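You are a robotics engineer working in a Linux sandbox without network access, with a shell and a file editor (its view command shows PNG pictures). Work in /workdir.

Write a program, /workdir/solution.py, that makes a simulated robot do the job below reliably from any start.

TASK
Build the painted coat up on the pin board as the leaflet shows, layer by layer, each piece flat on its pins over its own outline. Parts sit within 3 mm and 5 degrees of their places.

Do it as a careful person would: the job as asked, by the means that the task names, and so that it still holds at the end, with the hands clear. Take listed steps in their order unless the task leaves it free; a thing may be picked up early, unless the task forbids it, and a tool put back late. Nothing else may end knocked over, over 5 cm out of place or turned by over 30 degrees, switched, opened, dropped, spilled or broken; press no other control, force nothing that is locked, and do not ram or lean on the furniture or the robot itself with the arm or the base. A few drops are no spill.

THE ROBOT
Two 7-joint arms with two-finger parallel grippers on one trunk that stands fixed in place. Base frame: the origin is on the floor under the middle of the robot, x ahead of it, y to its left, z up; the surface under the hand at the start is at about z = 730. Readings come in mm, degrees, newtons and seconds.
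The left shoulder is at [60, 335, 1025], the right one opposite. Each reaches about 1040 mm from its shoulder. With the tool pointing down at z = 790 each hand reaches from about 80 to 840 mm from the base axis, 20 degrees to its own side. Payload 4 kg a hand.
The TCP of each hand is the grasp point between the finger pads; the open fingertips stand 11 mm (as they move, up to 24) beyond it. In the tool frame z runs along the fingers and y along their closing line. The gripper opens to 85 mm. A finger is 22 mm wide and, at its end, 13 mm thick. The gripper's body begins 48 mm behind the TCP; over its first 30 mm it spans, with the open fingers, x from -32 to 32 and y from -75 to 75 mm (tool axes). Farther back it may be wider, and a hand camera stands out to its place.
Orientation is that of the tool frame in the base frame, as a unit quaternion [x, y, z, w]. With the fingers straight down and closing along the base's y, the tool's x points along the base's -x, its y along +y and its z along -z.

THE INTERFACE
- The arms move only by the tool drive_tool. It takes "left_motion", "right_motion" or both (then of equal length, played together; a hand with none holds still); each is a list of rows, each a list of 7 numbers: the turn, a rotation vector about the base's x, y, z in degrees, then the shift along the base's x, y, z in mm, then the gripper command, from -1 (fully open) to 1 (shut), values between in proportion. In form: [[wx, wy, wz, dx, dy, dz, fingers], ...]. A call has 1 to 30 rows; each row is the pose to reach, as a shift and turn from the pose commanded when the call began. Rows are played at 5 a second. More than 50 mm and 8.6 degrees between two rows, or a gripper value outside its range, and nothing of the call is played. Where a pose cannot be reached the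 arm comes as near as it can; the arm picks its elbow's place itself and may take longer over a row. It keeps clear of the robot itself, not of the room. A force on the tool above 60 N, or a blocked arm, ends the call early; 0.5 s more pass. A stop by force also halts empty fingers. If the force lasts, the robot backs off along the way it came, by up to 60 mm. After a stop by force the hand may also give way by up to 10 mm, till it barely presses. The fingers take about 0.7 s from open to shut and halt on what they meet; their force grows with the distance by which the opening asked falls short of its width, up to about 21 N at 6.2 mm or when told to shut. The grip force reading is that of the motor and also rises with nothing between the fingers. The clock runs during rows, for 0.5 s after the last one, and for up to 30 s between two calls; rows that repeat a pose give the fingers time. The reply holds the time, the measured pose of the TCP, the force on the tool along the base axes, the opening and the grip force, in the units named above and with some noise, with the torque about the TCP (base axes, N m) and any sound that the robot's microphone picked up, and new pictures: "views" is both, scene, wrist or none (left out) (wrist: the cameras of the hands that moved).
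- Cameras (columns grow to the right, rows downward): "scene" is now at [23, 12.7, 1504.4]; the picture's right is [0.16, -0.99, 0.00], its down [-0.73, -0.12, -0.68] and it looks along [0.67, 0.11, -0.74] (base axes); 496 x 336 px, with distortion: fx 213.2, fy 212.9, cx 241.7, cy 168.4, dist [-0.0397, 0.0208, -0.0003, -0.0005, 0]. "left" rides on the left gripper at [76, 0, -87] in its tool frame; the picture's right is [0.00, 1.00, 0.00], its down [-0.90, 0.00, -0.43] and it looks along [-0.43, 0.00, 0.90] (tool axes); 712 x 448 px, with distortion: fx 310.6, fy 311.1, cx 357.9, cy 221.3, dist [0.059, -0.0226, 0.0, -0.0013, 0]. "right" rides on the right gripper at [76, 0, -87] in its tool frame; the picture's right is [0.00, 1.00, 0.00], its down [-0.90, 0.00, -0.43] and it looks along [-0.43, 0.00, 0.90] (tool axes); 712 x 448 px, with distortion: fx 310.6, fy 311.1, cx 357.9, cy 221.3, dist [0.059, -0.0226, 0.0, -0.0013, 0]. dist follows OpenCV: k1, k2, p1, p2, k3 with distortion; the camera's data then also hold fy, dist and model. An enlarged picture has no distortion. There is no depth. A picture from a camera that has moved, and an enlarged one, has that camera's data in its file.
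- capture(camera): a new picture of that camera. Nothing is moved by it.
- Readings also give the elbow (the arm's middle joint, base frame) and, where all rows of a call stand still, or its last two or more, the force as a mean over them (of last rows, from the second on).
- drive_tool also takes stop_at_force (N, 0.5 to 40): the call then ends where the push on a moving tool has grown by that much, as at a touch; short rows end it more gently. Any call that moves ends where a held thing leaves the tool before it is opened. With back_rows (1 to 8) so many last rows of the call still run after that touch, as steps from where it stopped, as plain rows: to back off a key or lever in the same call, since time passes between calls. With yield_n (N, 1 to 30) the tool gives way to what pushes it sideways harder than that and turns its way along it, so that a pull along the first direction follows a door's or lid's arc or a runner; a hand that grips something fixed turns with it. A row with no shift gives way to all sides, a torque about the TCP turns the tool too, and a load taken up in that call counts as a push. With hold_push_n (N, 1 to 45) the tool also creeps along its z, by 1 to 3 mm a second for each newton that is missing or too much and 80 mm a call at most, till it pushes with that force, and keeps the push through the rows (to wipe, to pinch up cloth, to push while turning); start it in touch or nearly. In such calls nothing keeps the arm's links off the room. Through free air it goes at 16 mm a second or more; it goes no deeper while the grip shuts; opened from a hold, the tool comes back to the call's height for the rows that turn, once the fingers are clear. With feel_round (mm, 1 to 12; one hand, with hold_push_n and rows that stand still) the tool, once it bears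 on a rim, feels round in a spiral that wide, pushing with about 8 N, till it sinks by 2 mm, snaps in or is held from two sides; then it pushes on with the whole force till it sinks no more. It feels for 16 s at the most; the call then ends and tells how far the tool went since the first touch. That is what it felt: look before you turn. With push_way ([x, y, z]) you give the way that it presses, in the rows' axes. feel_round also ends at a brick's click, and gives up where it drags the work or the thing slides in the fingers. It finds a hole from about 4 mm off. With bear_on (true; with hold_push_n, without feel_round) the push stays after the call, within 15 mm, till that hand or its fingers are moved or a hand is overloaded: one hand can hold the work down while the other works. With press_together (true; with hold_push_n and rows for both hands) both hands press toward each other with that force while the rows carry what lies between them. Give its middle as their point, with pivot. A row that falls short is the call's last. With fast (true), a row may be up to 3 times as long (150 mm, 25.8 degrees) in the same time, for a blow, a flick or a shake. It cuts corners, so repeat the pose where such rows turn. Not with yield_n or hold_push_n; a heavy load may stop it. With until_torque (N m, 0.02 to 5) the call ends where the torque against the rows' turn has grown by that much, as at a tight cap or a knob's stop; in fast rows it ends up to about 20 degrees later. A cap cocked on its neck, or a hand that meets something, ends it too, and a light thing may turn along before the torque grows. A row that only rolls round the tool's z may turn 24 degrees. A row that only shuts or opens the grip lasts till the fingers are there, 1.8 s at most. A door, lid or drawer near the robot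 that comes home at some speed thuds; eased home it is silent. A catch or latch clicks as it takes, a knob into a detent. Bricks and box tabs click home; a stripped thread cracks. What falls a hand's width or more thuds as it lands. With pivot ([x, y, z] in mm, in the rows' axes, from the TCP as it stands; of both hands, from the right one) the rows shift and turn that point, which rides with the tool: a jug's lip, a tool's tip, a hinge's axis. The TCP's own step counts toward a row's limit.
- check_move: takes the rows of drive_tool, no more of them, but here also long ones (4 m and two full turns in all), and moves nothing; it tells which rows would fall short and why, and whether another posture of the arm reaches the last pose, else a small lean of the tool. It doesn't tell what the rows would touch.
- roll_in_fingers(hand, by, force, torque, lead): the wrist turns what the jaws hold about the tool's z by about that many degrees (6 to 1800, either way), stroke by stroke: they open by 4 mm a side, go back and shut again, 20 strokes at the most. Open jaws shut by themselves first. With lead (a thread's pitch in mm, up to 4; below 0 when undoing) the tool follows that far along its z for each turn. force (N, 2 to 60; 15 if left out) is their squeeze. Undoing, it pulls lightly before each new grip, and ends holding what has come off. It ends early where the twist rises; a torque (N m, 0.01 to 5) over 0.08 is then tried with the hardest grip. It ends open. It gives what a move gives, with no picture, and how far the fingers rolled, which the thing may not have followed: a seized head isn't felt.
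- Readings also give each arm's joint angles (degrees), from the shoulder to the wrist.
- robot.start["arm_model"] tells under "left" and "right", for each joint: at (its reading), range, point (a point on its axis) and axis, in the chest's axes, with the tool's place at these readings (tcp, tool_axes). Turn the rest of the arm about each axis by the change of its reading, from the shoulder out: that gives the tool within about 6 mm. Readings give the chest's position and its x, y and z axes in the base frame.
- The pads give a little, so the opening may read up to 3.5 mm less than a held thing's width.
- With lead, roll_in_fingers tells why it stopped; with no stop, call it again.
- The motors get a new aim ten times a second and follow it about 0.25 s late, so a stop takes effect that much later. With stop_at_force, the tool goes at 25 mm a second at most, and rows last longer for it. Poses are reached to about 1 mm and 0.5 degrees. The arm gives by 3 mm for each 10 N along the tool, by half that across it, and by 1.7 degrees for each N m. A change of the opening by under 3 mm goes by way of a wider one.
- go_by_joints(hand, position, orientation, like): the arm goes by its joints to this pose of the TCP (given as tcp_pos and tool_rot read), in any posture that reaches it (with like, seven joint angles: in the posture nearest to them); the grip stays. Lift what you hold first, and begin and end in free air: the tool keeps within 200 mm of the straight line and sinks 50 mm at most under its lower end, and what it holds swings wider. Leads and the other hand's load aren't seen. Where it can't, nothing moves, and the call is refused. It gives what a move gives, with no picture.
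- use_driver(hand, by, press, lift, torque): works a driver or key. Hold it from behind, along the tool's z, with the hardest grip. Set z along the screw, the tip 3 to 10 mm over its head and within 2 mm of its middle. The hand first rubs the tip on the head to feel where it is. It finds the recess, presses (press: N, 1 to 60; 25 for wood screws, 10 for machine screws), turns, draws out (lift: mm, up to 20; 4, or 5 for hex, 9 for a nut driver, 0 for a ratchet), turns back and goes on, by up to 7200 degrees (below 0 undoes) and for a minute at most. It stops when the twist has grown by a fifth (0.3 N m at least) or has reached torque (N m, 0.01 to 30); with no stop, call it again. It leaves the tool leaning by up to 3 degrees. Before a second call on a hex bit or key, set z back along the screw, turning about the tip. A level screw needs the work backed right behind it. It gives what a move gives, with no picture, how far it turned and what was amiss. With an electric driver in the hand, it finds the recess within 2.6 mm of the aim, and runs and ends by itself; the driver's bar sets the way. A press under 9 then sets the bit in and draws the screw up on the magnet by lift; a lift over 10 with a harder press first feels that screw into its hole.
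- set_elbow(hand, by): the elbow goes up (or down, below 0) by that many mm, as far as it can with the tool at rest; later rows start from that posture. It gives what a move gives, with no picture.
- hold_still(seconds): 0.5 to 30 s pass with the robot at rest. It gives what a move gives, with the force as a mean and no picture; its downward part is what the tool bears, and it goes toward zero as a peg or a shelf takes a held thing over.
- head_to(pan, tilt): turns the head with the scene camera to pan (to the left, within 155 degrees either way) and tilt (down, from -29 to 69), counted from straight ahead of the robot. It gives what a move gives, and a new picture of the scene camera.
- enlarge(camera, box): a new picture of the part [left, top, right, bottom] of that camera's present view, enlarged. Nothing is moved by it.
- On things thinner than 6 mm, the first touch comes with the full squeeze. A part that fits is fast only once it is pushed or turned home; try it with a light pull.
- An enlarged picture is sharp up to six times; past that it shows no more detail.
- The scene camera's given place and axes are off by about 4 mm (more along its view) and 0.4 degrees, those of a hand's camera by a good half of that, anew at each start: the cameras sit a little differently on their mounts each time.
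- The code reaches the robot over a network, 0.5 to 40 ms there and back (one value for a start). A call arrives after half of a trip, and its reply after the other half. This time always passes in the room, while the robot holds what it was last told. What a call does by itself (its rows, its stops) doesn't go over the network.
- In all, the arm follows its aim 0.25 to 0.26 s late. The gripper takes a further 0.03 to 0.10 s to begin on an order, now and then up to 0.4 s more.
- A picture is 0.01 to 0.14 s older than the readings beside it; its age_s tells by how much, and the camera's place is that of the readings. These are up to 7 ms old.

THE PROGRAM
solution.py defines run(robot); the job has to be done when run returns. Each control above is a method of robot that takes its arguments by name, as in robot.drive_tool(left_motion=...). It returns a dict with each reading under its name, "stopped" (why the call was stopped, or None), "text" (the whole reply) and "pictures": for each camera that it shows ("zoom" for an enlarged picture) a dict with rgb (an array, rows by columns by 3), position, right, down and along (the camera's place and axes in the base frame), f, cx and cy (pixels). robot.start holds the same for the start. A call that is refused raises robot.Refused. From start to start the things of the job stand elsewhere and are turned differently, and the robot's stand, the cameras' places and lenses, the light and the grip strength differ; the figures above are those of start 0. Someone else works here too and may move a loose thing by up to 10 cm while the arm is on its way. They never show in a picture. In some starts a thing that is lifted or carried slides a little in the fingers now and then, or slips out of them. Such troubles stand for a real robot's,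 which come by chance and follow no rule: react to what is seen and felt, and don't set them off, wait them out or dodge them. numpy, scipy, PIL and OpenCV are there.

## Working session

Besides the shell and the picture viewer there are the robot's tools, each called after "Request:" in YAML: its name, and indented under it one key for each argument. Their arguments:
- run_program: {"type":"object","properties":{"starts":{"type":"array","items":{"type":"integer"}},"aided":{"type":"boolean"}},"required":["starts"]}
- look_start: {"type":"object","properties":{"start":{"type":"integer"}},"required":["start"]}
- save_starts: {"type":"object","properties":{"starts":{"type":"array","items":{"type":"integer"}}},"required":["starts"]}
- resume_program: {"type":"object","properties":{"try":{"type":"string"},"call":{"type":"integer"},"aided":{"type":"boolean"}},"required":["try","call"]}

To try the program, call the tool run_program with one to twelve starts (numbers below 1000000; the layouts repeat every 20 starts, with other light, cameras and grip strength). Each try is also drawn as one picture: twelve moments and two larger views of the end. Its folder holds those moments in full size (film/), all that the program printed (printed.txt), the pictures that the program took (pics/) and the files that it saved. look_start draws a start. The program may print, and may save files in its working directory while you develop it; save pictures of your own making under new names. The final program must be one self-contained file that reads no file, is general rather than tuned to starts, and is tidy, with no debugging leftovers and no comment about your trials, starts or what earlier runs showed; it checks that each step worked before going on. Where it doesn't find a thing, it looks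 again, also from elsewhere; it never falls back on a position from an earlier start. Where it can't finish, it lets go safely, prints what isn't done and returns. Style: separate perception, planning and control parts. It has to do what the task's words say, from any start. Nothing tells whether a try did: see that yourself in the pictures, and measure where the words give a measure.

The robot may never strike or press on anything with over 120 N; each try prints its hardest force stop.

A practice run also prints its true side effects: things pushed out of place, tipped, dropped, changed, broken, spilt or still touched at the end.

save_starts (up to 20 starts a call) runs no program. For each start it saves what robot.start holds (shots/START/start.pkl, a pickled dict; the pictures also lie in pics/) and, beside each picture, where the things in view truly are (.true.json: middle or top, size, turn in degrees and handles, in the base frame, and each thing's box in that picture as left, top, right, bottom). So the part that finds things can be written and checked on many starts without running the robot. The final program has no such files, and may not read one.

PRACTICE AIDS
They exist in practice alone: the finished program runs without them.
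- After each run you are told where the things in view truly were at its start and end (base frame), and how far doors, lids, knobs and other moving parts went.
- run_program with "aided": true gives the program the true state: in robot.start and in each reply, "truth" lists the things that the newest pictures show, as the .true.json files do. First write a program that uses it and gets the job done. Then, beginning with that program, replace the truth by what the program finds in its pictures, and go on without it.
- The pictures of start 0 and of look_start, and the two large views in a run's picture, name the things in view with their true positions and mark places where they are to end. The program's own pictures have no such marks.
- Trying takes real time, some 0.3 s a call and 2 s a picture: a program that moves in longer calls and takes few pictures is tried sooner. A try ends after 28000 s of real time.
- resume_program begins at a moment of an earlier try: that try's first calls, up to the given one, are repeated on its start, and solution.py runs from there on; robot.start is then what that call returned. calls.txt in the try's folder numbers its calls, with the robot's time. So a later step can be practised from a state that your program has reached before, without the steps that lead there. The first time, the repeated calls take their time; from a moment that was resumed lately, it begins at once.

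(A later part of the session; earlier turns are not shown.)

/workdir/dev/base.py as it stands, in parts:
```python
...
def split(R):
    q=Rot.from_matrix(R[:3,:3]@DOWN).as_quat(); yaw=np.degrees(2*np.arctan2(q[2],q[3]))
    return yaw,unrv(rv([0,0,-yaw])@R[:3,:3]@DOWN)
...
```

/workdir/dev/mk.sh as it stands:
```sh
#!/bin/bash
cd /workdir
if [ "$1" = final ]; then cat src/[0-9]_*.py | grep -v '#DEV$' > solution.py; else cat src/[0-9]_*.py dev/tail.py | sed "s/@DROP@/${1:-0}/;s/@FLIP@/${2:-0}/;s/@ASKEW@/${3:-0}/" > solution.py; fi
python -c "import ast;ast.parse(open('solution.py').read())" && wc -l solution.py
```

Request:
run_program:
  starts: [50,51,52,53,54,55,56,57,58,59]
  aided: false

```text
start 50: the program ran to its end; ended at 591 s after 341 calls; force stops 0; side effects: none; picture: runs/034_start50/film.png
truly, at the start (base frame, mm): left olive sleeve middle [396.0, 354.0, 742.0], turned -70.0 degrees; right olive sleeve middle [420.0, 257.0, 742.0], turned -90.0 degrees; olive underlayer middle [420.0, 171.0, 742.0], turned -90.0 degrees; chestnut checked skirt panel middle [337.0, -162.0, 742.0], turned 138.0 degrees; brown checked skirt panel middle [462.0, -383.0, 734.0], turned 33.0 degrees; chestnut bodice middle [522.0, -140.0, 742.0], turned 45.0 degrees; violet collar middle [588.0, -219.0, 742.0], turned 40.0 degrees; cream belt ties middle [282.0, -291.0, 742.0], turned 12.0 degrees; cream belt middle [441.0, -240.0, 742.0], turned 83.0 degrees; pin board middle [430.0, 30.0, 763.0], turned -90.0 degrees; coat work mat middle [440.0, 30.0, 734.0], turned -90.0 degrees; coat leaflet middle [725.0, 62.0, 863.0], turned -91.0 degrees
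truly, at the end (base frame, mm): left olive sleeve middle [451.0, 73.0, 754.0], turned -90.0 degrees; right olive sleeve middle [450.0, -13.0, 754.0], turned -90.0 degrees; olive underlayer middle [433.0, 31.0, 763.0], turned -90.0 degrees; chestnut checked skirt panel middle [397.0, 54.0, 772.0], turned -90.0 degrees; brown checked skirt panel middle [397.0, 9.0, 772.0], turned -90.0 degrees; chestnut bodice middle [470.0, 31.0, 772.0], turned -90.0 degrees; violet collar middle [517.0, 22.0, 772.0], turned -90.0 degrees; cream belt ties middle [403.0, 42.0, 781.0], turned -90.0 degrees; cream belt middle [454.0, 30.0, 781.0], turned -90.0 degrees
The coat is built.

start 51: the program ran to its end; ended at 584 s after 349 calls; force stops 0; side effects: none; picture: runs/034_start51/film.png
truly, at the start (base frame, mm): left olive sleeve middle [445.0, 220.0, 742.0], turned 14.0 degrees; right olive sleeve middle [470.0, 107.0, 742.0], turned -90.0 degrees; olive underlayer middle [470.0, 21.0, 742.0], turned -90.0 degrees; chestnut checked skirt panel middle [430.0, -255.0, 742.0], turned -90.0 degrees; brown checked skirt panel middle [507.0, -426.0, 742.0], turned -16.0 degrees; chestnut bodice middle [610.0, -349.0, 742.0], turned -132.0 degrees; violet collar middle [644.0, -250.0, 742.0], turned -95.0 degrees; cream belt ties middle [424.0, -483.0, 741.0], turned 4.0 degrees; cream belt middle [352.0, -420.0, 742.0], turned 54.0 degrees; pin board middle [480.0, -120.0, 763.0], turned -90.0 degrees; coat work mat middle [490.0, -120.0, 734.0], turned -90.0 degrees; coat leaflet middle [804.0, -75.0, 863.0], turned -84.0 degrees
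truly, at the end (base frame, mm): left olive sleeve middle [503.0, -77.0, 754.0], turned -90.0 degrees; right olive sleeve middle [502.0, -163.0, 754.0], turned -90.0 degrees; olive underlayer middle [485.0, -118.0, 763.0], turned -90.0 degrees; chestnut checked skirt panel middle [448.0, -95.0, 772.0], turned -90.0 degrees; brown checked skirt panel middle [447.0, -140.0, 772.0], turned -90.0 degrees; chestnut bodice middle [521.0, -118.0, 772.0], turned -90.0 degrees; violet collar middle [568.0, -127.0, 772.0], turned -90.0 degrees; cream belt ties middle [454.0, -106.0, 781.0], turned -91.0 degrees; cream belt middle [505.0, -120.0, 781.0], turned -90.0 degrees
underlayer: a finger met something beside it
belt ties: it slipped out of the fingers
The coat is built.

start 52: the program ran to its end; ended at 638 s after 355 calls; force stops 0; side effects: none; picture: runs/034_start52/film.png
truly, at the start (base frame, mm): left olive sleeve middle [436.0, 317.0, 742.0], turned -171.0 degrees; right olive sleeve middle [470.0, 207.0, 742.0], turned -90.0 degrees; olive underlayer middle [470.0, 121.0, 742.0], turned -90.0 degrees; chestnut checked skirt panel middle [623.0, -389.0, 738.0], turned 95.0 degrees; brown checked skirt panel middle [446.0, -154.0, 742.0], turned 93.0 degrees; chestnut bodice middle [624.0, -174.0, 742.0], turned 97.0 degrees; violet collar middle [609.0, 91.0, 742.0], turned -149.0 degrees; cream belt ties middle [379.0, -376.0, 740.0], turned -113.0 degrees; cream belt middle [529.0, -269.0, 742.0], turned -77.0 degrees; pin board middle [480.0, -20.0, 763.0], turned -90.0 degrees; coat work mat middle [490.0, -20.0, 734.0], turned -90.0 degrees; coat leaflet middle [809.0, 24.0, 863.0], turned -79.0 degrees
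truly, at the end (base frame, mm): left olive sleeve middle [502.0, 23.0, 754.0], turned -90.0 degrees; right olive sleeve middle [501.0, -63.0, 754.0], turned -90.0 degrees; olive underlayer middle [484.0, -18.0, 763.0], turned -90.0 degrees; chestnut checked skirt panel middle [446.0, 4.0, 772.0], turned -90.0 degrees; brown checked skirt panel middle [446.0, -41.0, 772.0], turned -90.0 degrees; chestnut bodice middle [521.0, -18.0, 772.0], turned -90.0 degrees; violet collar middle [568.0, -28.0, 772.0], turned -90.0 degrees; cream belt ties middle [454.0, -6.0, 781.0], turned -90.0 degrees; cream belt middle [506.0, -19.0, 781.0], turned -90.0 degrees
bodice: it slipped out of the fingers
brown skirt panel: the fingers missed it
The coat is built.

start 53: the program ran to its end; ended at 684 s after 379 calls; force stops 0; side effects: none; picture: runs/034_start53/film.png
truly, at the start (base frame, mm): left olive sleeve middle [334.0, 275.0, 742.0], turned -122.0 degrees; right olive sleeve middle [370.0, 157.0, 742.0], turned -90.0 degrees; olive underlayer middle [370.0, 71.0, 742.0], turned -90.0 degrees; chestnut checked skirt panel middle [330.0, -205.0, 742.0], turned -90.0 degrees; brown checked skirt panel middle [470.0, -399.0, 742.0], turned -164.0 degrees; chestnut bodice middle [518.0, -231.0, 742.0], turned 93.0 degrees; violet collar middle [537.0, -138.0, 742.0], turned 106.0 degrees; cream belt ties middle [284.0, -334.0, 742.0], turned -84.0 degrees; cream belt middle [297.0, -475.0, 734.0], turned 106.0 degrees; pin board middle [380.0, -70.0, 763.0], turned -90.0 degrees; coat work mat middle [390.0, -70.0, 734.0], turned -90.0 degrees; coat leaflet middle [712.0, -29.0, 863.0], turned -88.0 degrees
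truly, at the end (base frame, mm): left olive sleeve middle [401.0, -27.0, 754.0], turned -90.0 degrees; right olive sleeve middle [401.0, -113.0, 754.0], turned -90.0 degrees; olive underlayer middle [383.0, -67.0, 763.0], turned -90.0 degrees; chestnut checked skirt panel middle [347.0, -46.0, 772.0], turned -90.0 degrees; brown checked skirt panel middle [347.0, -90.0, 772.0], turned -90.0 degrees; chestnut bodice middle [421.0, -67.0, 772.0], turned -90.0 degrees; violet collar middle [466.0, -77.0, 772.0], turned -90.0 degrees; cream belt ties middle [354.0, -57.0, 781.0], turned -90.0 degrees; cream belt middle [405.0, -69.0, 781.0], turned -90.0 degrees; pan tray leaflet middle [756.0, 640.0, 1123.0], turned 90.0 degrees; easel leaflet middle [756.0, 640.0, 813.0], turned 90.0 degrees
underlayer: it slipped out of the fingers
chestnut skirt panel: it slipped out of the fingers
brown skirt panel: it slipped out of the fingers
The coat is built.

start 54: the program ran to its end; ended at 642 s after 346 calls; force stops 0; side effects: none; picture: runs/034_start54/film.png
truly, at the start (base frame, mm): left olive sleeve middle [372.0, 406.0, 740.0], turned -130.0 degrees; right olive sleeve middle [416.0, 262.0, 742.0], turned 85.0 degrees; olive underlayer middle [370.0, 171.0, 742.0], turned -90.0 degrees; chestnut checked skirt panel middle [330.0, -105.0, 742.0], turned -90.0 degrees; brown checked skirt panel middle [276.0, -231.0, 742.0], turned -161.0 degrees; chestnut bodice middle [533.0, -139.0, 742.0], turned -83.0 degrees; violet collar middle [244.0, -50.0, 742.0], turned 151.0 degrees; cream belt ties middle [411.0, -335.0, 739.0], turned 80.0 degrees; cream belt middle [428.0, -129.0, 742.0], turned -134.0 degrees; pin board middle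 [380.0, 30.0, 763.0], turned -90.0 degrees; coat work mat middle [390.0, 30.0, 734.0], turned -90.0 degrees; coat leaflet middle [691.0, 30.0, 863.0], turned -94.0 degrees
truly, at the end (base frame, mm): left olive sleeve middle [402.0, 72.0, 754.0], turned -90.0 degrees; right olive sleeve middle [401.0, -14.0, 754.0], turned -90.0 degrees; olive underlayer middle [384.0, 32.0, 763.0], turned -90.0 degrees; chestnut checked skirt panel middle [347.0, 54.0, 772.0], turned -90.0 degrees; brown checked skirt panel middle [347.0, 9.0, 772.0], turned -90.0 degrees; chestnut bodice middle [421.0, 32.0, 772.0], turned -90.0 degrees; violet collar middle [468.0, 22.0, 772.0], turned -90.0 degrees; cream belt ties middle [354.0, 42.0, 781.0], turned -91.0 degrees; cream belt middle [406.0, 31.0, 781.0], turned -90.0 degrees; pan tray leaflet middle [756.0, 740.0, 1123.0], turned 90.0 degrees
chestnut skirt panel: a finger met something beside it
The coat is built.

start 55: the program ran to its end; ended at 618 s after 337 calls; force stops 0; side effects: none; picture: runs/034_start55/film.png
truly, at the start (base frame, mm): left olive sleeve middle [433.0, 377.0, 742.0], turned 177.0 degrees; right olive sleeve middle [605.0, 262.0, 742.0], turned 109.0 degrees; olive underlayer middle [520.0, 171.0, 742.0], turned -90.0 degrees; chestnut checked skirt panel middle [480.0, -105.0, 742.0], turned -90.0 degrees; brown checked skirt panel middle [434.0, -210.0, 742.0], turned 102.0 degrees; chestnut bodice middle [648.0, -222.0, 742.0], turned -78.0 degrees; violet collar middle [674.0, 31.0, 742.0], turned -72.0 degrees; cream belt ties middle [602.0, -356.0, 739.0], turned 168.0 degrees; cream belt middle [496.0, -388.0, 734.0], turned 25.0 degrees; pin board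 middle [530.0, 30.0, 763.0], turned -90.0 degrees; coat work mat middle [540.0, 30.0, 734.0], turned -90.0 degrees
truly, at the end (base frame, mm): left olive sleeve middle [552.0, 73.0, 754.0], turned -90.0 degrees; right olive sleeve middle [551.0, -14.0, 754.0], turned -90.0 degrees; olive underlayer middle [534.0, 31.0, 763.0], turned -90.0 degrees; chestnut checked skirt panel middle [497.0, 54.0, 772.0], turned -90.0 degrees; brown checked skirt panel middle [497.0, 9.0, 772.0], turned -90.0 degrees; chestnut bodice middle [571.0, 32.0, 772.0], turned -90.0 degrees; violet collar middle [618.0, 22.0, 772.0], turned -90.0 degrees; cream belt ties middle [504.0, 43.0, 781.0], turned -90.0 degrees; cream belt middle [556.0, 31.0, 781.0], turned -90.0 degrees
The coat is built.

start 56: the program ran to its end; ended at 606 s after 344 calls; force stops 0; side effects: none; picture: runs/034_start56/film.png
truly, at the start (base frame, mm): left olive sleeve middle [522.0, 347.0, 741.0], turned -10.0 degrees; right olive sleeve middle [378.0, 243.0, 742.0], turned 155.0 degrees; olive underlayer middle [561.0, 163.0, 742.0], turned 110.0 degrees; chestnut checked skirt panel middle [385.0, -407.0, 739.0], turned 53.0 degrees; brown checked skirt panel middle [352.0, -213.0, 742.0], turned 0.0 degrees; chestnut bodice middle [544.0, -340.0, 742.0], turned 31.0 degrees; violet collar middle [518.0, -262.0, 742.0], turned -171.0 degrees; cream belt ties middle [478.0, -162.0, 742.0], turned -19.0 degrees; cream belt middle [644.0, -320.0, 742.0], turned -109.0 degrees; pin board middle [480.0, -20.0, 763.0], turned -90.0 degrees; coat work mat middle [490.0, -20.0, 734.0], turned -90.0 degrees; coat leaflet middle [814.0, -24.0, 863.0], turned -94.0 degrees
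truly, at the end (base frame, mm): left olive sleeve middle [502.0, 23.0, 754.0], turned -90.0 degrees; right olive sleeve middle [502.0, -64.0, 754.0], turned -90.0 degrees; olive underlayer middle [485.0, -18.0, 763.0], turned -90.0 degrees; chestnut checked skirt panel middle [447.0, 4.0, 772.0], turned -90.0 degrees; brown checked skirt panel middle [447.0, -41.0, 772.0], turned -90.0 degrees; chestnut bodice middle [522.0, -18.0, 772.0], turned -90.0 degrees; violet collar middle [568.0, -27.0, 772.0], turned -90.0 degrees; cream belt ties middle [455.0, -6.0, 781.0], turned -90.0 degrees; cream belt middle [506.0, -19.0, 781.0], turned -90.0 degrees
collar: the fingers missed it
The coat is built.

start 57: the program ran to its end; ended at 702 s after 369 calls; force stops 0; side effects: none; picture: runs/034_start57/film.png
truly, at the start (base frame, mm): left olive sleeve middle [402.0, 338.0, 741.0], turned -39.0 degrees; right olive sleeve middle [370.0, 207.0, 742.0], turned -90.0 degrees; olive underlayer middle [370.0, 121.0, 742.0], turned -90.0 degrees; chestnut checked skirt panel middle [429.0, -160.0, 742.0], turned -76.0 degrees; brown checked skirt panel middle [330.0, -232.0, 742.0], turned -90.0 degrees; chestnut bodice middle [419.0, -350.0, 742.0], turned 106.0 degrees; violet collar middle [437.0, -249.0, 742.0], turned 21.0 degrees; cream belt ties middle [242.0, -341.0, 742.0], turned 158.0 degrees; cream belt middle [499.0, -384.0, 737.0], turned 9.0 degrees; pin board middle [380.0, -20.0, 763.0], turned -90.0 degrees; coat work mat middle [390.0, -20.0, 734.0], turned -90.0 degrees; coat leaflet middle [706.0, -105.0, 863.0], turned -97.0 degrees
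truly, at the end (base frame, mm): left olive sleeve middle [402.0, 23.0, 754.0], turned -90.0 degrees; right olive sleeve middle [402.0, -63.0, 754.0], turned -90.0 degrees; olive underlayer middle [384.0, -18.0, 763.0], turned -90.0 degrees; chestnut checked skirt panel middle [347.0, 4.0, 772.0], turned -90.0 degrees; brown checked skirt panel middle [347.0, -41.0, 772.0], turned -90.0 degrees; chestnut bodice middle [421.0, -18.0, 772.0], turned -90.0 degrees; violet collar middle [468.0, -28.0, 772.0], turned -90.0 degrees; cream belt ties middle [354.0, -8.0, 781.0], turned -90.0 degrees; cream belt middle [406.0, -20.0, 781.0], turned -90.0 degrees; pan tray leaflet middle [756.0, 690.0, 1123.0], turned 90.0 degrees
belt ties: it slipped out of the fingers
The coat is built.

start 58: the program ran to its end; ended at 1122 s after 325 calls; force stops 0; side effects: none; picture: runs/034_start58/film.png
truly, at the start (base frame, mm): left olive sleeve middle [455.0, 367.0, 742.0], turned 13.0 degrees; right olive sleeve middle [370.0, 257.0, 742.0], turned -90.0 degrees; olive underlayer middle [370.0, 171.0, 742.0], turned -90.0 degrees; chestnut checked skirt panel middle [330.0, -105.0, 742.0], turned -90.0 degrees; brown checked skirt panel middle [335.0, -364.0, 739.0], turned -175.0 degrees; chestnut bodice middle [552.0, -232.0, 742.0], turned -159.0 degrees; violet collar middle [436.0, -170.0, 742.0], turned 38.0 degrees; cream belt ties middle [275.0, -201.0, 742.0], turned 20.0 degrees; cream belt middle [384.0, -214.0, 742.0], turned 83.0 degrees; pin board middle [380.0, 30.0, 763.0], turned -90.0 degrees; coat work mat middle [390.0, 30.0, 734.0], turned -90.0 degrees; coat leaflet middle [706.0, 64.0, 863.0], turned -81.0 degrees
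truly, at the end (base frame, mm): left olive sleeve middle [402.0, 73.0, 754.0], turned -90.0 degrees; right olive sleeve middle [401.0, -13.0, 754.0], turned -90.0 degrees; olive underlayer middle [384.0, 32.0, 763.0], turned -90.0 degrees; chestnut checked skirt panel middle [330.0, -105.0, 742.0], turned -90.0 degrees; brown checked skirt panel middle [335.0, -364.0, 739.0], turned -175.0 degrees; chestnut bodice middle [421.0, 32.0, 772.0], turned -90.0 degrees; violet collar middle [468.0, 23.0, 772.0], turned -90.0 degrees; cream belt ties middle [275.0, -201.0, 742.0], turned 20.0 degrees; cream belt middle [384.0, -214.0, 742.0], turned 83.0 degrees; pan tray leaflet middle [756.0, 740.0, 1123.0], turned 90.0 degrees
chestnut skirt panel: it was not where it had been seen
chestnut skirt panel: it was not where it had been seen
chestnut skirt panel: it was not where it had been seen
chestnut skirt panel: it was not where it had been seen
chestnut skirt panel: it was not where it had been seen
chestnut skirt panel: it was not where it had been seen
chestnut skirt panel: it was not where it had been seen
chestnut skirt panel: it was not where it had been seen
chestnut skirt panel: it was not where it had been seen
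chestnut skirt panel: it was not where it had been seen
chestnut skirt panel: it was not where it had been seen
chestnut skirt panel: it was not where it had been seen
chestnut skirt panel: it was not where it had been seen
chestnut skirt panel: it was not where it had been seen
Not done: chestnut skirt panel, brown skirt panel, belt, belt ties

start 59: the program ran to its end; ended at 520 s after 314 calls; force stops 0; side effects: none; picture: runs/034_start59/film.png
truly, at the start (base frame, mm): left olive sleeve middle [416.0, 337.0, 741.0], turned -69.0 degrees; right olive sleeve middle [426.0, 221.0, 742.0], turned 85.0 degrees; olive underlayer middle [470.0, 121.0, 742.0], turned -90.0 degrees; chestnut checked skirt panel middle [430.0, -155.0, 742.0], turned -90.0 degrees; brown checked skirt panel middle [430.0, -232.0, 742.0], turned -90.0 degrees; chestnut bodice middle [555.0, -420.0, 734.0], turned -25.0 degrees; violet collar middle [461.0, -329.0, 742.0], turned -70.0 degrees; cream belt ties middle [373.0, -282.0, 742.0], turned 87.0 degrees; cream belt middle [626.0, -57.0, 742.0], turned -153.0 degrees; pin board middle [480.0, -20.0, 763.0], turned -90.0 degrees; coat work mat middle [490.0, -20.0, 734.0], turned -90.0 degrees; coat leaflet middle [798.0, -39.0, 863.0], turned -98.0 degrees
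truly, at the end (base frame, mm): left olive sleeve middle [501.0, 23.0, 754.0], turned -90.0 degrees; right olive sleeve middle [501.0, -64.0, 754.0], turned -90.0 degrees; olive underlayer middle [484.0, -18.0, 763.0], turned -90.0 degrees; chestnut checked skirt panel middle [447.0, 4.0, 772.0], turned -90.0 degrees; brown checked skirt panel middle [447.0, -41.0, 772.0], turned -90.0 degrees; chestnut bodice middle [521.0, -18.0, 772.0], turned -90.0 degrees; violet collar middle [568.0, -28.0, 772.0], turned -90.0 degrees; cream belt ties middle [453.0, -7.0, 781.0], turned -91.0 degrees; cream belt middle [505.0, -19.0, 781.0], turned -89.0 degrees
The coat is built.
```

```bash
cd /workdir && ls runs/034_start58/pics | grep png | sed -n 60,100p; sed -n 195,235p runs/034_start58/calls.txt | cut -c1-200
```

```text
200_zoom.png
201_zoom.png
204_zoom.png
205_zoom.png
221_zoom.png
222_zoom.png
228_left.png
229_zoom.png
230_zoom.png
233_zoom.png
236_left.png
237_zoom.png
238_zoom.png
244_zoom.png
251_left.png
252_zoom.png
253_zoom.png
256_zoom.png
259_left.png
260_zoom.png
261_zoom.png
264_zoom.png
267_left.png
268_zoom.png
269_zoom.png
275_zoom.png
282_left.png
283_zoom.png
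284_zoom.png
287_zoom.png
290_left.png
291_zoom.png
292_zoom.png
295_zoom.png
298_left.png
299_zoom.png
300_zoom.png
306_zoom.png
312_left.png
313_zoom.png
314_zoom.png
195 357.2 s drive_tool
196 357.2 s capture
197 359.3 s enlarge
198 359.8 s enlarge
199 392.3 s drive_tool
200 392.4 s enlarge
201 396.5 s drive_tool
202 402.4 s drive_tool
203 402.4 s capture
204 404.9 s enlarge
205 405.5 s enlarge
206 442.1 s drive_tool
207 446.6 s drive_tool
208 453.3 s drive_tool
209 455.8 s drive_tool
210 455.9 s enlarge
211 458.5 s drive_tool
212 465.1 s drive_tool
213 467.7 s drive_tool
214 474.6 s drive_tool
215 475.5 s drive_tool
216 475.6 s capture
217 477.5 s enlarge
218 477.9 s enlarge
219 510.4 s drive_tool
220 510.5 s enlarge
221 513.2 s drive_tool
222 516.0 s drive_tool
223 516.0 s capture
224 518.1 s enlarge
225 518.6 s enlarge
226 551.1 s drive_tool
227 551.2 s enlarge
228 553.3 s drive_tool
229 559.4 s drive_tool
230 559.4 s capture
231 561.4 s enlarge
232 561.7 s enlarge
233 598.2 s drive_tool
234 602.8 s drive_tool
235 609.4 s drive_tool
```

View /workdir/runs/034_start58/film.png

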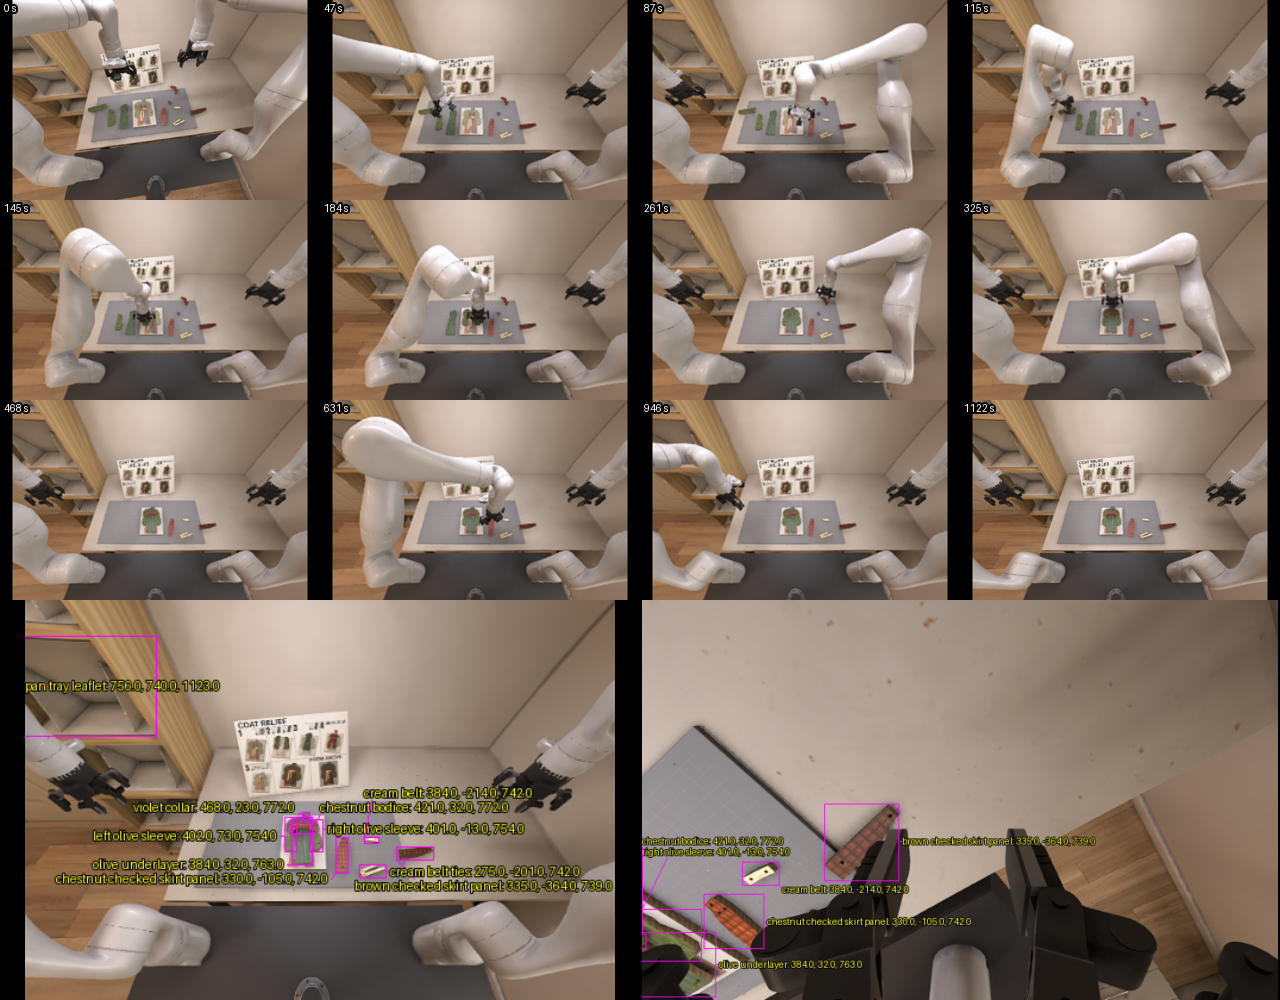

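```bash
cd /workdir && python -c "
import cv2,numpy as np,glob
fs=sorted(glob.glob('runs/034_start58/pics/*.png'))
print(len(fs)); sel=[f for f in fs if 194<=int(f.split('/')[-1][:3])<=240]
ims=[]
for f in sel[:16]:
    im=cv2.imread(f); s=min(400/im.shape[1],300/im.shape[0]); im=cv2.resize(im,None,fx=s,fy=s,interpolation=cv2.INTER_AREA)
    c=np.zeros((300,400,3),np.uint8); c[:im.shape[0],:im.shape[1]]=im; cv2.putText(c,f.split('/')[-1],(5,18),0,0.6,(0,255,255),2); ims.append(c)
while len(ims)%4: ims.append(ims[0]*0)
cv2.imwrite('dev/a.png',np.vstack([np.hstack(ims[i:i+4]) for i in range(0,len(ims),4)]))
"
```

```text
121
```

View /workdir/dev/a.png

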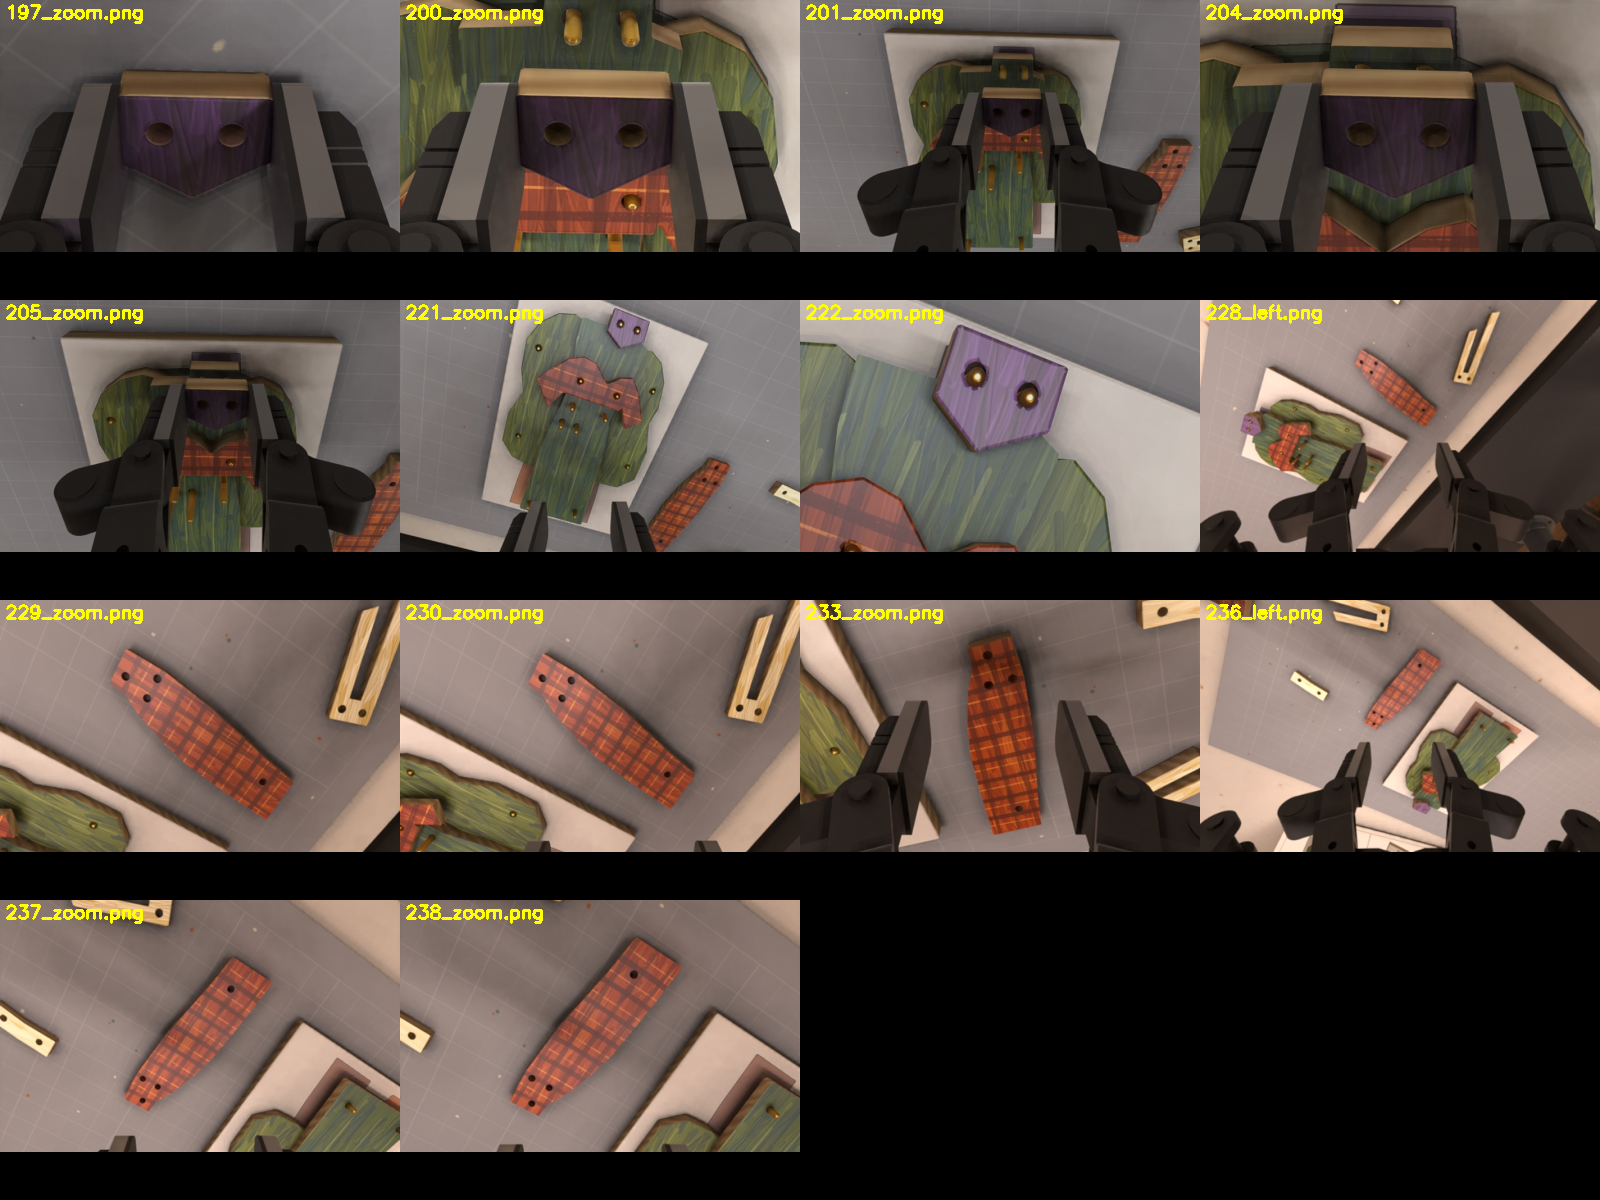

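```bash
cd /workdir && dev/mk.sh
```

```text
2327 solution.py
```

Request:
run_program:
  starts: [58]
  aided: true

```text
start 58: the program ran to its end; ended at 760 s after 404 calls; force stops 0; side effects: none; picture: runs/035_start58/film.png
truly, at the start (base frame, mm): left olive sleeve middle [455.0, 367.0, 742.0], turned 13.0 degrees; right olive sleeve middle [370.0, 257.0, 742.0], turned -90.0 degrees; olive underlayer middle [370.0, 171.0, 742.0], turned -90.0 degrees; chestnut checked skirt panel middle [330.0, -105.0, 742.0], turned -90.0 degrees; brown checked skirt panel middle [335.0, -364.0, 739.0], turned -175.0 degrees; chestnut bodice middle [552.0, -232.0, 742.0], turned -159.0 degrees; violet collar middle [436.0, -170.0, 742.0], turned 38.0 degrees; cream belt ties middle [275.0, -201.0, 742.0], turned 20.0 degrees; cream belt middle [384.0, -214.0, 742.0], turned 83.0 degrees; pin board middle [380.0, 30.0, 763.0], turned -90.0 degrees; coat work mat middle [390.0, 30.0, 734.0], turned -90.0 degrees; coat leaflet middle [706.0, 64.0, 863.0], turned -81.0 degrees
truly, at the end (base frame, mm): left olive sleeve middle [404.0, 73.0, 754.0], turned -90.0 degrees; right olive sleeve middle [404.0, -13.0, 754.0], turned -90.0 degrees; olive underlayer middle [386.0, 32.0, 763.0], turned -90.0 degrees; chestnut checked skirt panel middle [349.0, 54.0, 772.0], turned -90.0 degrees; brown checked skirt panel middle [349.0, 10.0, 772.0], turned -90.0 degrees; chestnut bodice middle [423.0, 32.0, 772.0], turned -90.0 degrees; violet collar middle [470.0, 23.0, 772.0], turned -90.0 degrees; cream belt ties middle [356.0, 44.0, 781.0], turned -90.0 degrees; cream belt middle [408.0, 32.0, 781.0], turned -90.0 degrees; pan tray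 leaflet middle [756.0, 740.0, 1123.0], turned 90.0 degrees
The coat is built.
calls 404 pictures 126 cpu 139 t [759.6]
```

```bash
cd /workdir && grep -E "survey|look_over|=====|TROUBLE|STALL|measure|grasp |lay_down|drag|pressed|board #" runs/035_start58/log.txt | cut -c1-190
```

```text
[0] ===== board 0
[10] survey {'underlayer': 0.94, 'chestnut skirt panel': 0.94, 'right sleeve': 0.93, 'left sleeve': 0.93, 'collar': 0.88, 'brown skirt panel': 0.88, 'bodice': 0.85, 'belt ties': 0.63, 'belt'
[28] ===== left sleeve 0
[33] look_over {'left sleeve': 0.87, 'right sleeve': 0.78, 'underlayer': 0.38}
[34]    measure #1 left sleeve q 0.94 seen 1.00 [456.29 367.2  746.35] tilt 0.0
[34] grasp left 44.31 5.0 2.34 [400.39   0.29 761.42 282.86  -0.01  -0.01] [404.67 -39.84 773.45 219.84  -0.     0.  ]
[36]    measure #2 left sleeve q 0.95 seen 0.99 [456.09 367.1  746.37] tilt 0.0
[43]    at grasp [-0.33 -0.3  -0.18  0.32  0.2   0.13] 54.3
[49]    board #5  q 0.83 seen 0.33 [380.31  30.81 749.41] tilt 0.0 [ 0.05 -0.3   0.03  0.   -0.    0.09]
[53]    board #7  q 0.80 seen 0.39 [380.35  30.62 749.42] tilt 0.0 [ 0.04 -0.2   0.03  0.   -0.    0.04]
[60]    board #8  q 0.89 seen 0.70 [380.44  30.87 749.37] tilt 0.0 [ 0.08  0.25 -0.02 -0.   -0.   -0.02]
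[61] ===== right sleeve 0
[64] look_over {'underlayer': 0.89, 'right sleeve': 0.73, 'collar': 0.33}
[65]    measure #10 right sleeve q 0.94 seen 0.82 [364.88 260.57 746.37] tilt 0.0
[65] grasp left 45.95 5.0 3.51 [281.69 -15.95 763.   194.61  -3.04  11.6 ] [461.44 -49.05 775.02 227.65  -8.87   8.08]
[67]    measure #11 right sleeve q 0.94 seen 0.83 [365.16 260.11 746.36] tilt 0.0
[70]    at grasp [ 0.55  0.83 -0.45 -0.01 -0.1  -0.32] 55.7
[76]    board #14  q 0.93 seen 0.22 [380.38  31.16 749.3 ] tilt 0.0 [-0.05  0.3  -0.08 -0.01  0.    0.04]
[80]    board #16  q 0.88 seen 0.21 [380.14  31.14 749.33] tilt 0.0 [-0.24 -0.02 -0.05 -0.01 -0.    0.  ]
[93]    board #17  q 0.91 seen 0.54 [380.52  31.18 749.33] tilt 0.0 [ 0.38  0.04 -0.06  0.   -0.    0.05]
[94] ===== underlayer 0
[99] look_over {'underlayer': 0.9}
[100]    measure #19 underlayer q 0.93 seen 1.00 [362.72 170.36 745.54] tilt 0.5
[100] grasp right 44.42 5.0 1.83 [607.66  56.19 760.56 119.35   0.3   -0.38] [508.14  46.17 782.43 129.53   0.     0.  ]
[102]    measure #20 underlayer q 0.82 seen 1.00 [362.18 170.52 746.33] tilt 0.1
[104]    at grasp [ 0.14  0.21  0.04  0.12  0.25 -0.08] 54.1
[110]    board #23  q 0.93 seen 0.25 [380.19  30.77 749.27] tilt 0.0 [-0.32 -0.41 -0.12 -0.    0.01 -0.11]
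[114]    board #25  q 0.93 seen 0.25 [380.26  30.71 749.26] tilt 0.0 [ 0.07 -0.06 -0.12 -0.    0.01  0.  ]
[126]    board #26  q 0.91 seen 0.36 [380.38  30.81 749.28] tilt 0.0 [ 0.12  0.1  -0.1  -0.   -0.   -0.05]
[127] ===== bodice 0
[130] look_over {'bodice': 0.91, 'belt': 0.65}
[131]    measure #28 bodice q 0.89 seen 1.00 [ 553.96 -233.06  746.38] tilt 0.0
[131] grasp right 50.02 5.0 2.49 [520.37  12.32 760.55 147.94  -0.    -0.02] [526.82  46.91 790.55 182.63  -0.     0.  ]
[133]    measure #29 bodice q 0.91 seen 1.00 [ 553.68 -233.11  746.37] tilt 0.0
[136]    at grasp [-0.01 -0.17 -0.65  0.25  0.04  0.38] 60.0
[142]    board #32  q 0.80 seen 0.34 [379.97  30.63 749.31] tilt 0.0 [-0.41 -0.18 -0.08  0.01 -0.    0.07]
[146]    board #34  q 0.75 seen 0.30 [380.38  30.32 749.37] tilt 0.0 [ 0.41 -0.31 -0.02  0.    0.   -0.  ]
[148]    STALL bodice 0 11.0 9.79
[158]    board #35  q 0.87 seen 0.39 [380.7   30.87 749.24] tilt 0.0 [ 0.32  0.55 -0.14  0.01 -0.01  0.02]
[159] ===== collar 0
[162] look_over {'collar': 0.89, 'brown skirt panel': 0.83, 'belt': 0.68, 'belt ties': 0.65}
[163]    measure #37 collar q 0.97 seen 1.00 [ 434.99 -168.57  746.38] tilt 0.0
[163] grasp right 28.25 5.0 2.15 [410.72  23.79 763.12 287.58   0.    -0.01] [543.64  41.22 793.12 141.9    0.     0.  ]
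[165]    measure #38 collar q 0.99 seen 1.00 [ 435.5  -168.55  746.38] tilt 0.0
[167]    at grasp [ 0.32  0.52  0.82 -0.15 -0.06  0.21] 38.5
[173]    board #41  q 0.81 seen 0.28 [380.64  30.79 749.31] tilt 0.0 [-0.07 -0.08 -0.08  0.    0.01 -0.02]
[177]    board #43  q 0.83 seen 0.23 [380.31  30.71 749.32] tilt 0.0 [-0.33 -0.08 -0.06  0.    0.01  0.01]
[180]    STALL collar 0 11.0 10.89
[192]    board #44  q 0.84 seen 0.36 [381.79  30.98 749.25] tilt 0.0 [ 1.48  0.27 -0.13  0.   -0.01  0.14]
[193] ===== chestnut skirt panel 0
[198] look_over {'chestnut skirt panel': 0.94, 'belt ties': 0.56}
[199]    measure #46 chestnut skirt panel q 0.92 seen 1.00 [ 327.75 -105.26  746.37] tilt 0.0
[200]    measure #47 brown skirt panel q 0.30 seen 1.00 [ 343.46 -110.65  749.69] tilt 30.5
[200] grasp left 34.01 5.0 16.73 [483.92 -63.27 768.1   55.74  20.68 -14.08] [360.8  -49.25 798.13  42.01  16.73 -18.58]
[202]    measure #48 chestnut skirt panel q 0.93 seen 1.00 [ 328.16 -105.35  746.39] tilt 0.1
[209]    at grasp [ 0.37  0.23  0.37  0.03 -0.05  0.34] 44.6
[215]    board #51  q 0.79 seen 0.39 [381.42  31.36 749.32] tilt 0.0 [-0.37  0.38 -0.07  0.01 -0.01  0.11]
[219]    board #53  q 0.78 seen 0.35 [381.39  31.45 749.34] tilt 0.0 [-0.02  0.09 -0.05  0.01 -0.01 -0.02]
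[237]    board #55  q 0.97 seen 0.33 [381.09  31.23 749.36] tilt 0.0 [-0.31 -0.22 -0.03  0.   -0.    0.03]
[240]    board #57  q 0.98 seen 0.37 [381.44  31.19 749.37] tilt 0.0 [ 0.35 -0.04 -0.02  0.   -0.    0.01]
[244]    board #59  q 0.94 seen 0.31 [381.43  31.44 749.26] tilt 0.0 [-0.02  0.25 -0.12  0.01 -0.01  0.01]
[265]    pressed 0.43
[270]    board #61  q 0.90 seen 0.35 [381.22  31.5  749.28] tilt 0.0 [-0.2   0.06 -0.11 -0.01 -0.   -0.02]
[271] ===== brown skirt panel 0
[274] look_over {'belt ties': 0.56}
[275]    measure #63 brown skirt panel q 0.01 seen 1.00 [ 334.97 -107.08  746.31] tilt 45.5
[283] survey {'brown skirt panel': 0.87, 'belt ties': 0.61, 'belt': 0.43}
[285] look_over {'brown skirt panel': 0.92, 'belt': 0.72, 'belt ties': 0.72}
[286]    measure #64 brown skirt panel q 0.94 seen 1.00 [ 336.89 -359.12  743.32] tilt 6.1
[286] grasp right 34.06 5.0 5.62 [269.94   2.5  765.53  95.94  30.55   0.2 ] [421.41  54.58 795.12 128.79  19.49  15.66]
[288]    measure #65 brown skirt panel q 0.95 seen 0.60 [ 336.48 -358.3   743.14] tilt 4.8
[291]    at grasp [-0.18 -0.   -1.22 -0.19  0.03 -0.07] 43.9
[297]    board #68  q 0.98 seen 0.12 [381.57  30.94 749.34] tilt 0.0 [ 0.34 -0.56 -0.05 -0.   -0.01 -0.05]
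[301]    board #70  q 0.95 seen 0.12 [381.81  30.94 749.25] tilt 0.0 [ 0.25  0.   -0.13 -0.   -0.02 -0.01]
[310]    board #71  q 0.90 seen 0.27 [381.44  31.23 749.27] tilt 0.0 [-0.37  0.29 -0.11 -0.   -0.   -0.09]
[311] ===== belt 0
[314] look_over {'belt': 0.73}
[315]    measure #73 belt q 1.00 seen 1.00 [ 384.83 -213.54  746.38] tilt 0.0
[315] grasp right 46.7 5.0 2.72 [345.64  20.56 761.09 153.84   0.     0.  ] [505.03  46.56 800.09 315.17  -0.    -0.  ]
[317]    measure #74 belt q 1.00 seen 1.00 [ 384.47 -213.66  746.38] tilt 0.0
[320]    at grasp [ 0.37  0.55  0.49 -0.1   0.24 -0.41] 56.3
[327]    board #77  q 0.97 seen 0.20 [381.48  31.34 749.26] tilt 0.0 [ 0.04  0.11 -0.13  0.   -0.    0.02]
[331]    board #79  q 0.99 seen 0.19 [381.66  31.28 749.34] tilt 0.0 [ 0.19 -0.07 -0.05  0.   -0.   -0.01]
[339]    board #80  q 0.96 seen 0.27 [381.59  31.5  749.28] tilt 0.0 [-0.07  0.22 -0.1   0.01  0.   -0.  ]
[340] ===== belt ties 0
[346] look_over {'belt ties': 0.68}
[347]    measure #82 belt ties q 0.97 seen 1.00 [ 271.88 -193.24  746.38] tilt 0.0
[347] grasp left 25.68 5.0 0.58 [567.29 -67.99 763.27 177.32  -0.    -0.  ] [421.72 -43.73 802.28  42.47   0.    -0.  ]
[349]    measure #83 belt ties q 0.98 seen 1.00 [ 271.62 -193.54  746.39] tilt 0.0
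[355]    at grasp [ 1.98 -0.94 -1.13  0.08  0.1   0.15] 35.8
[361]    board #86  q 0.96 seen 0.27 [381.18  31.28 749.31] tilt 0.0 [-0.41 -0.22 -0.07  0.   -0.01  0.14]
[365]    board #88  q 0.97 seen 0.26 [381.23  31.55 749.32] tilt 0.0 [ 0.05  0.27 -0.06  0.   -0.01 -0.02]
[367]    STALL belt ties 0 11.0 13.39
[384]    board #90  q 0.97 seen 0.28 [382.5   31.86 749.35] tilt 0.0 [ 1.27  0.31 -0.03  0.   -0.01 -0.07]
[385] ===== look-over 0
[390]    board #92  q 0.93 seen 0.29 [382.17  31.07 749.28] tilt 0.0 [-0.33 -0.79 -0.1  -0.01 -0.   -0.06]
[393]    board #93  q 0.82 seen 0.30 [382.63  31.58 749.23] tilt 0.0 [ 0.46  0.5  -0.15  0.01 -0.01 -0.02]
[396]    board #94  q 0.94 seen 0.32 [382.89  31.81 749.27] tilt 0.0 [ 0.25  0.23 -0.11  0.01  0.   -0.05]
[397] ===== chestnut skirt panel 0
[400]    board #122  q 0.93 seen 0.32 [382.82  31.77 749.26] tilt 0.0 [-0.06 -0.04 -0.12  0.01  0.   -0.  ]
[401] ===== hands 0
```

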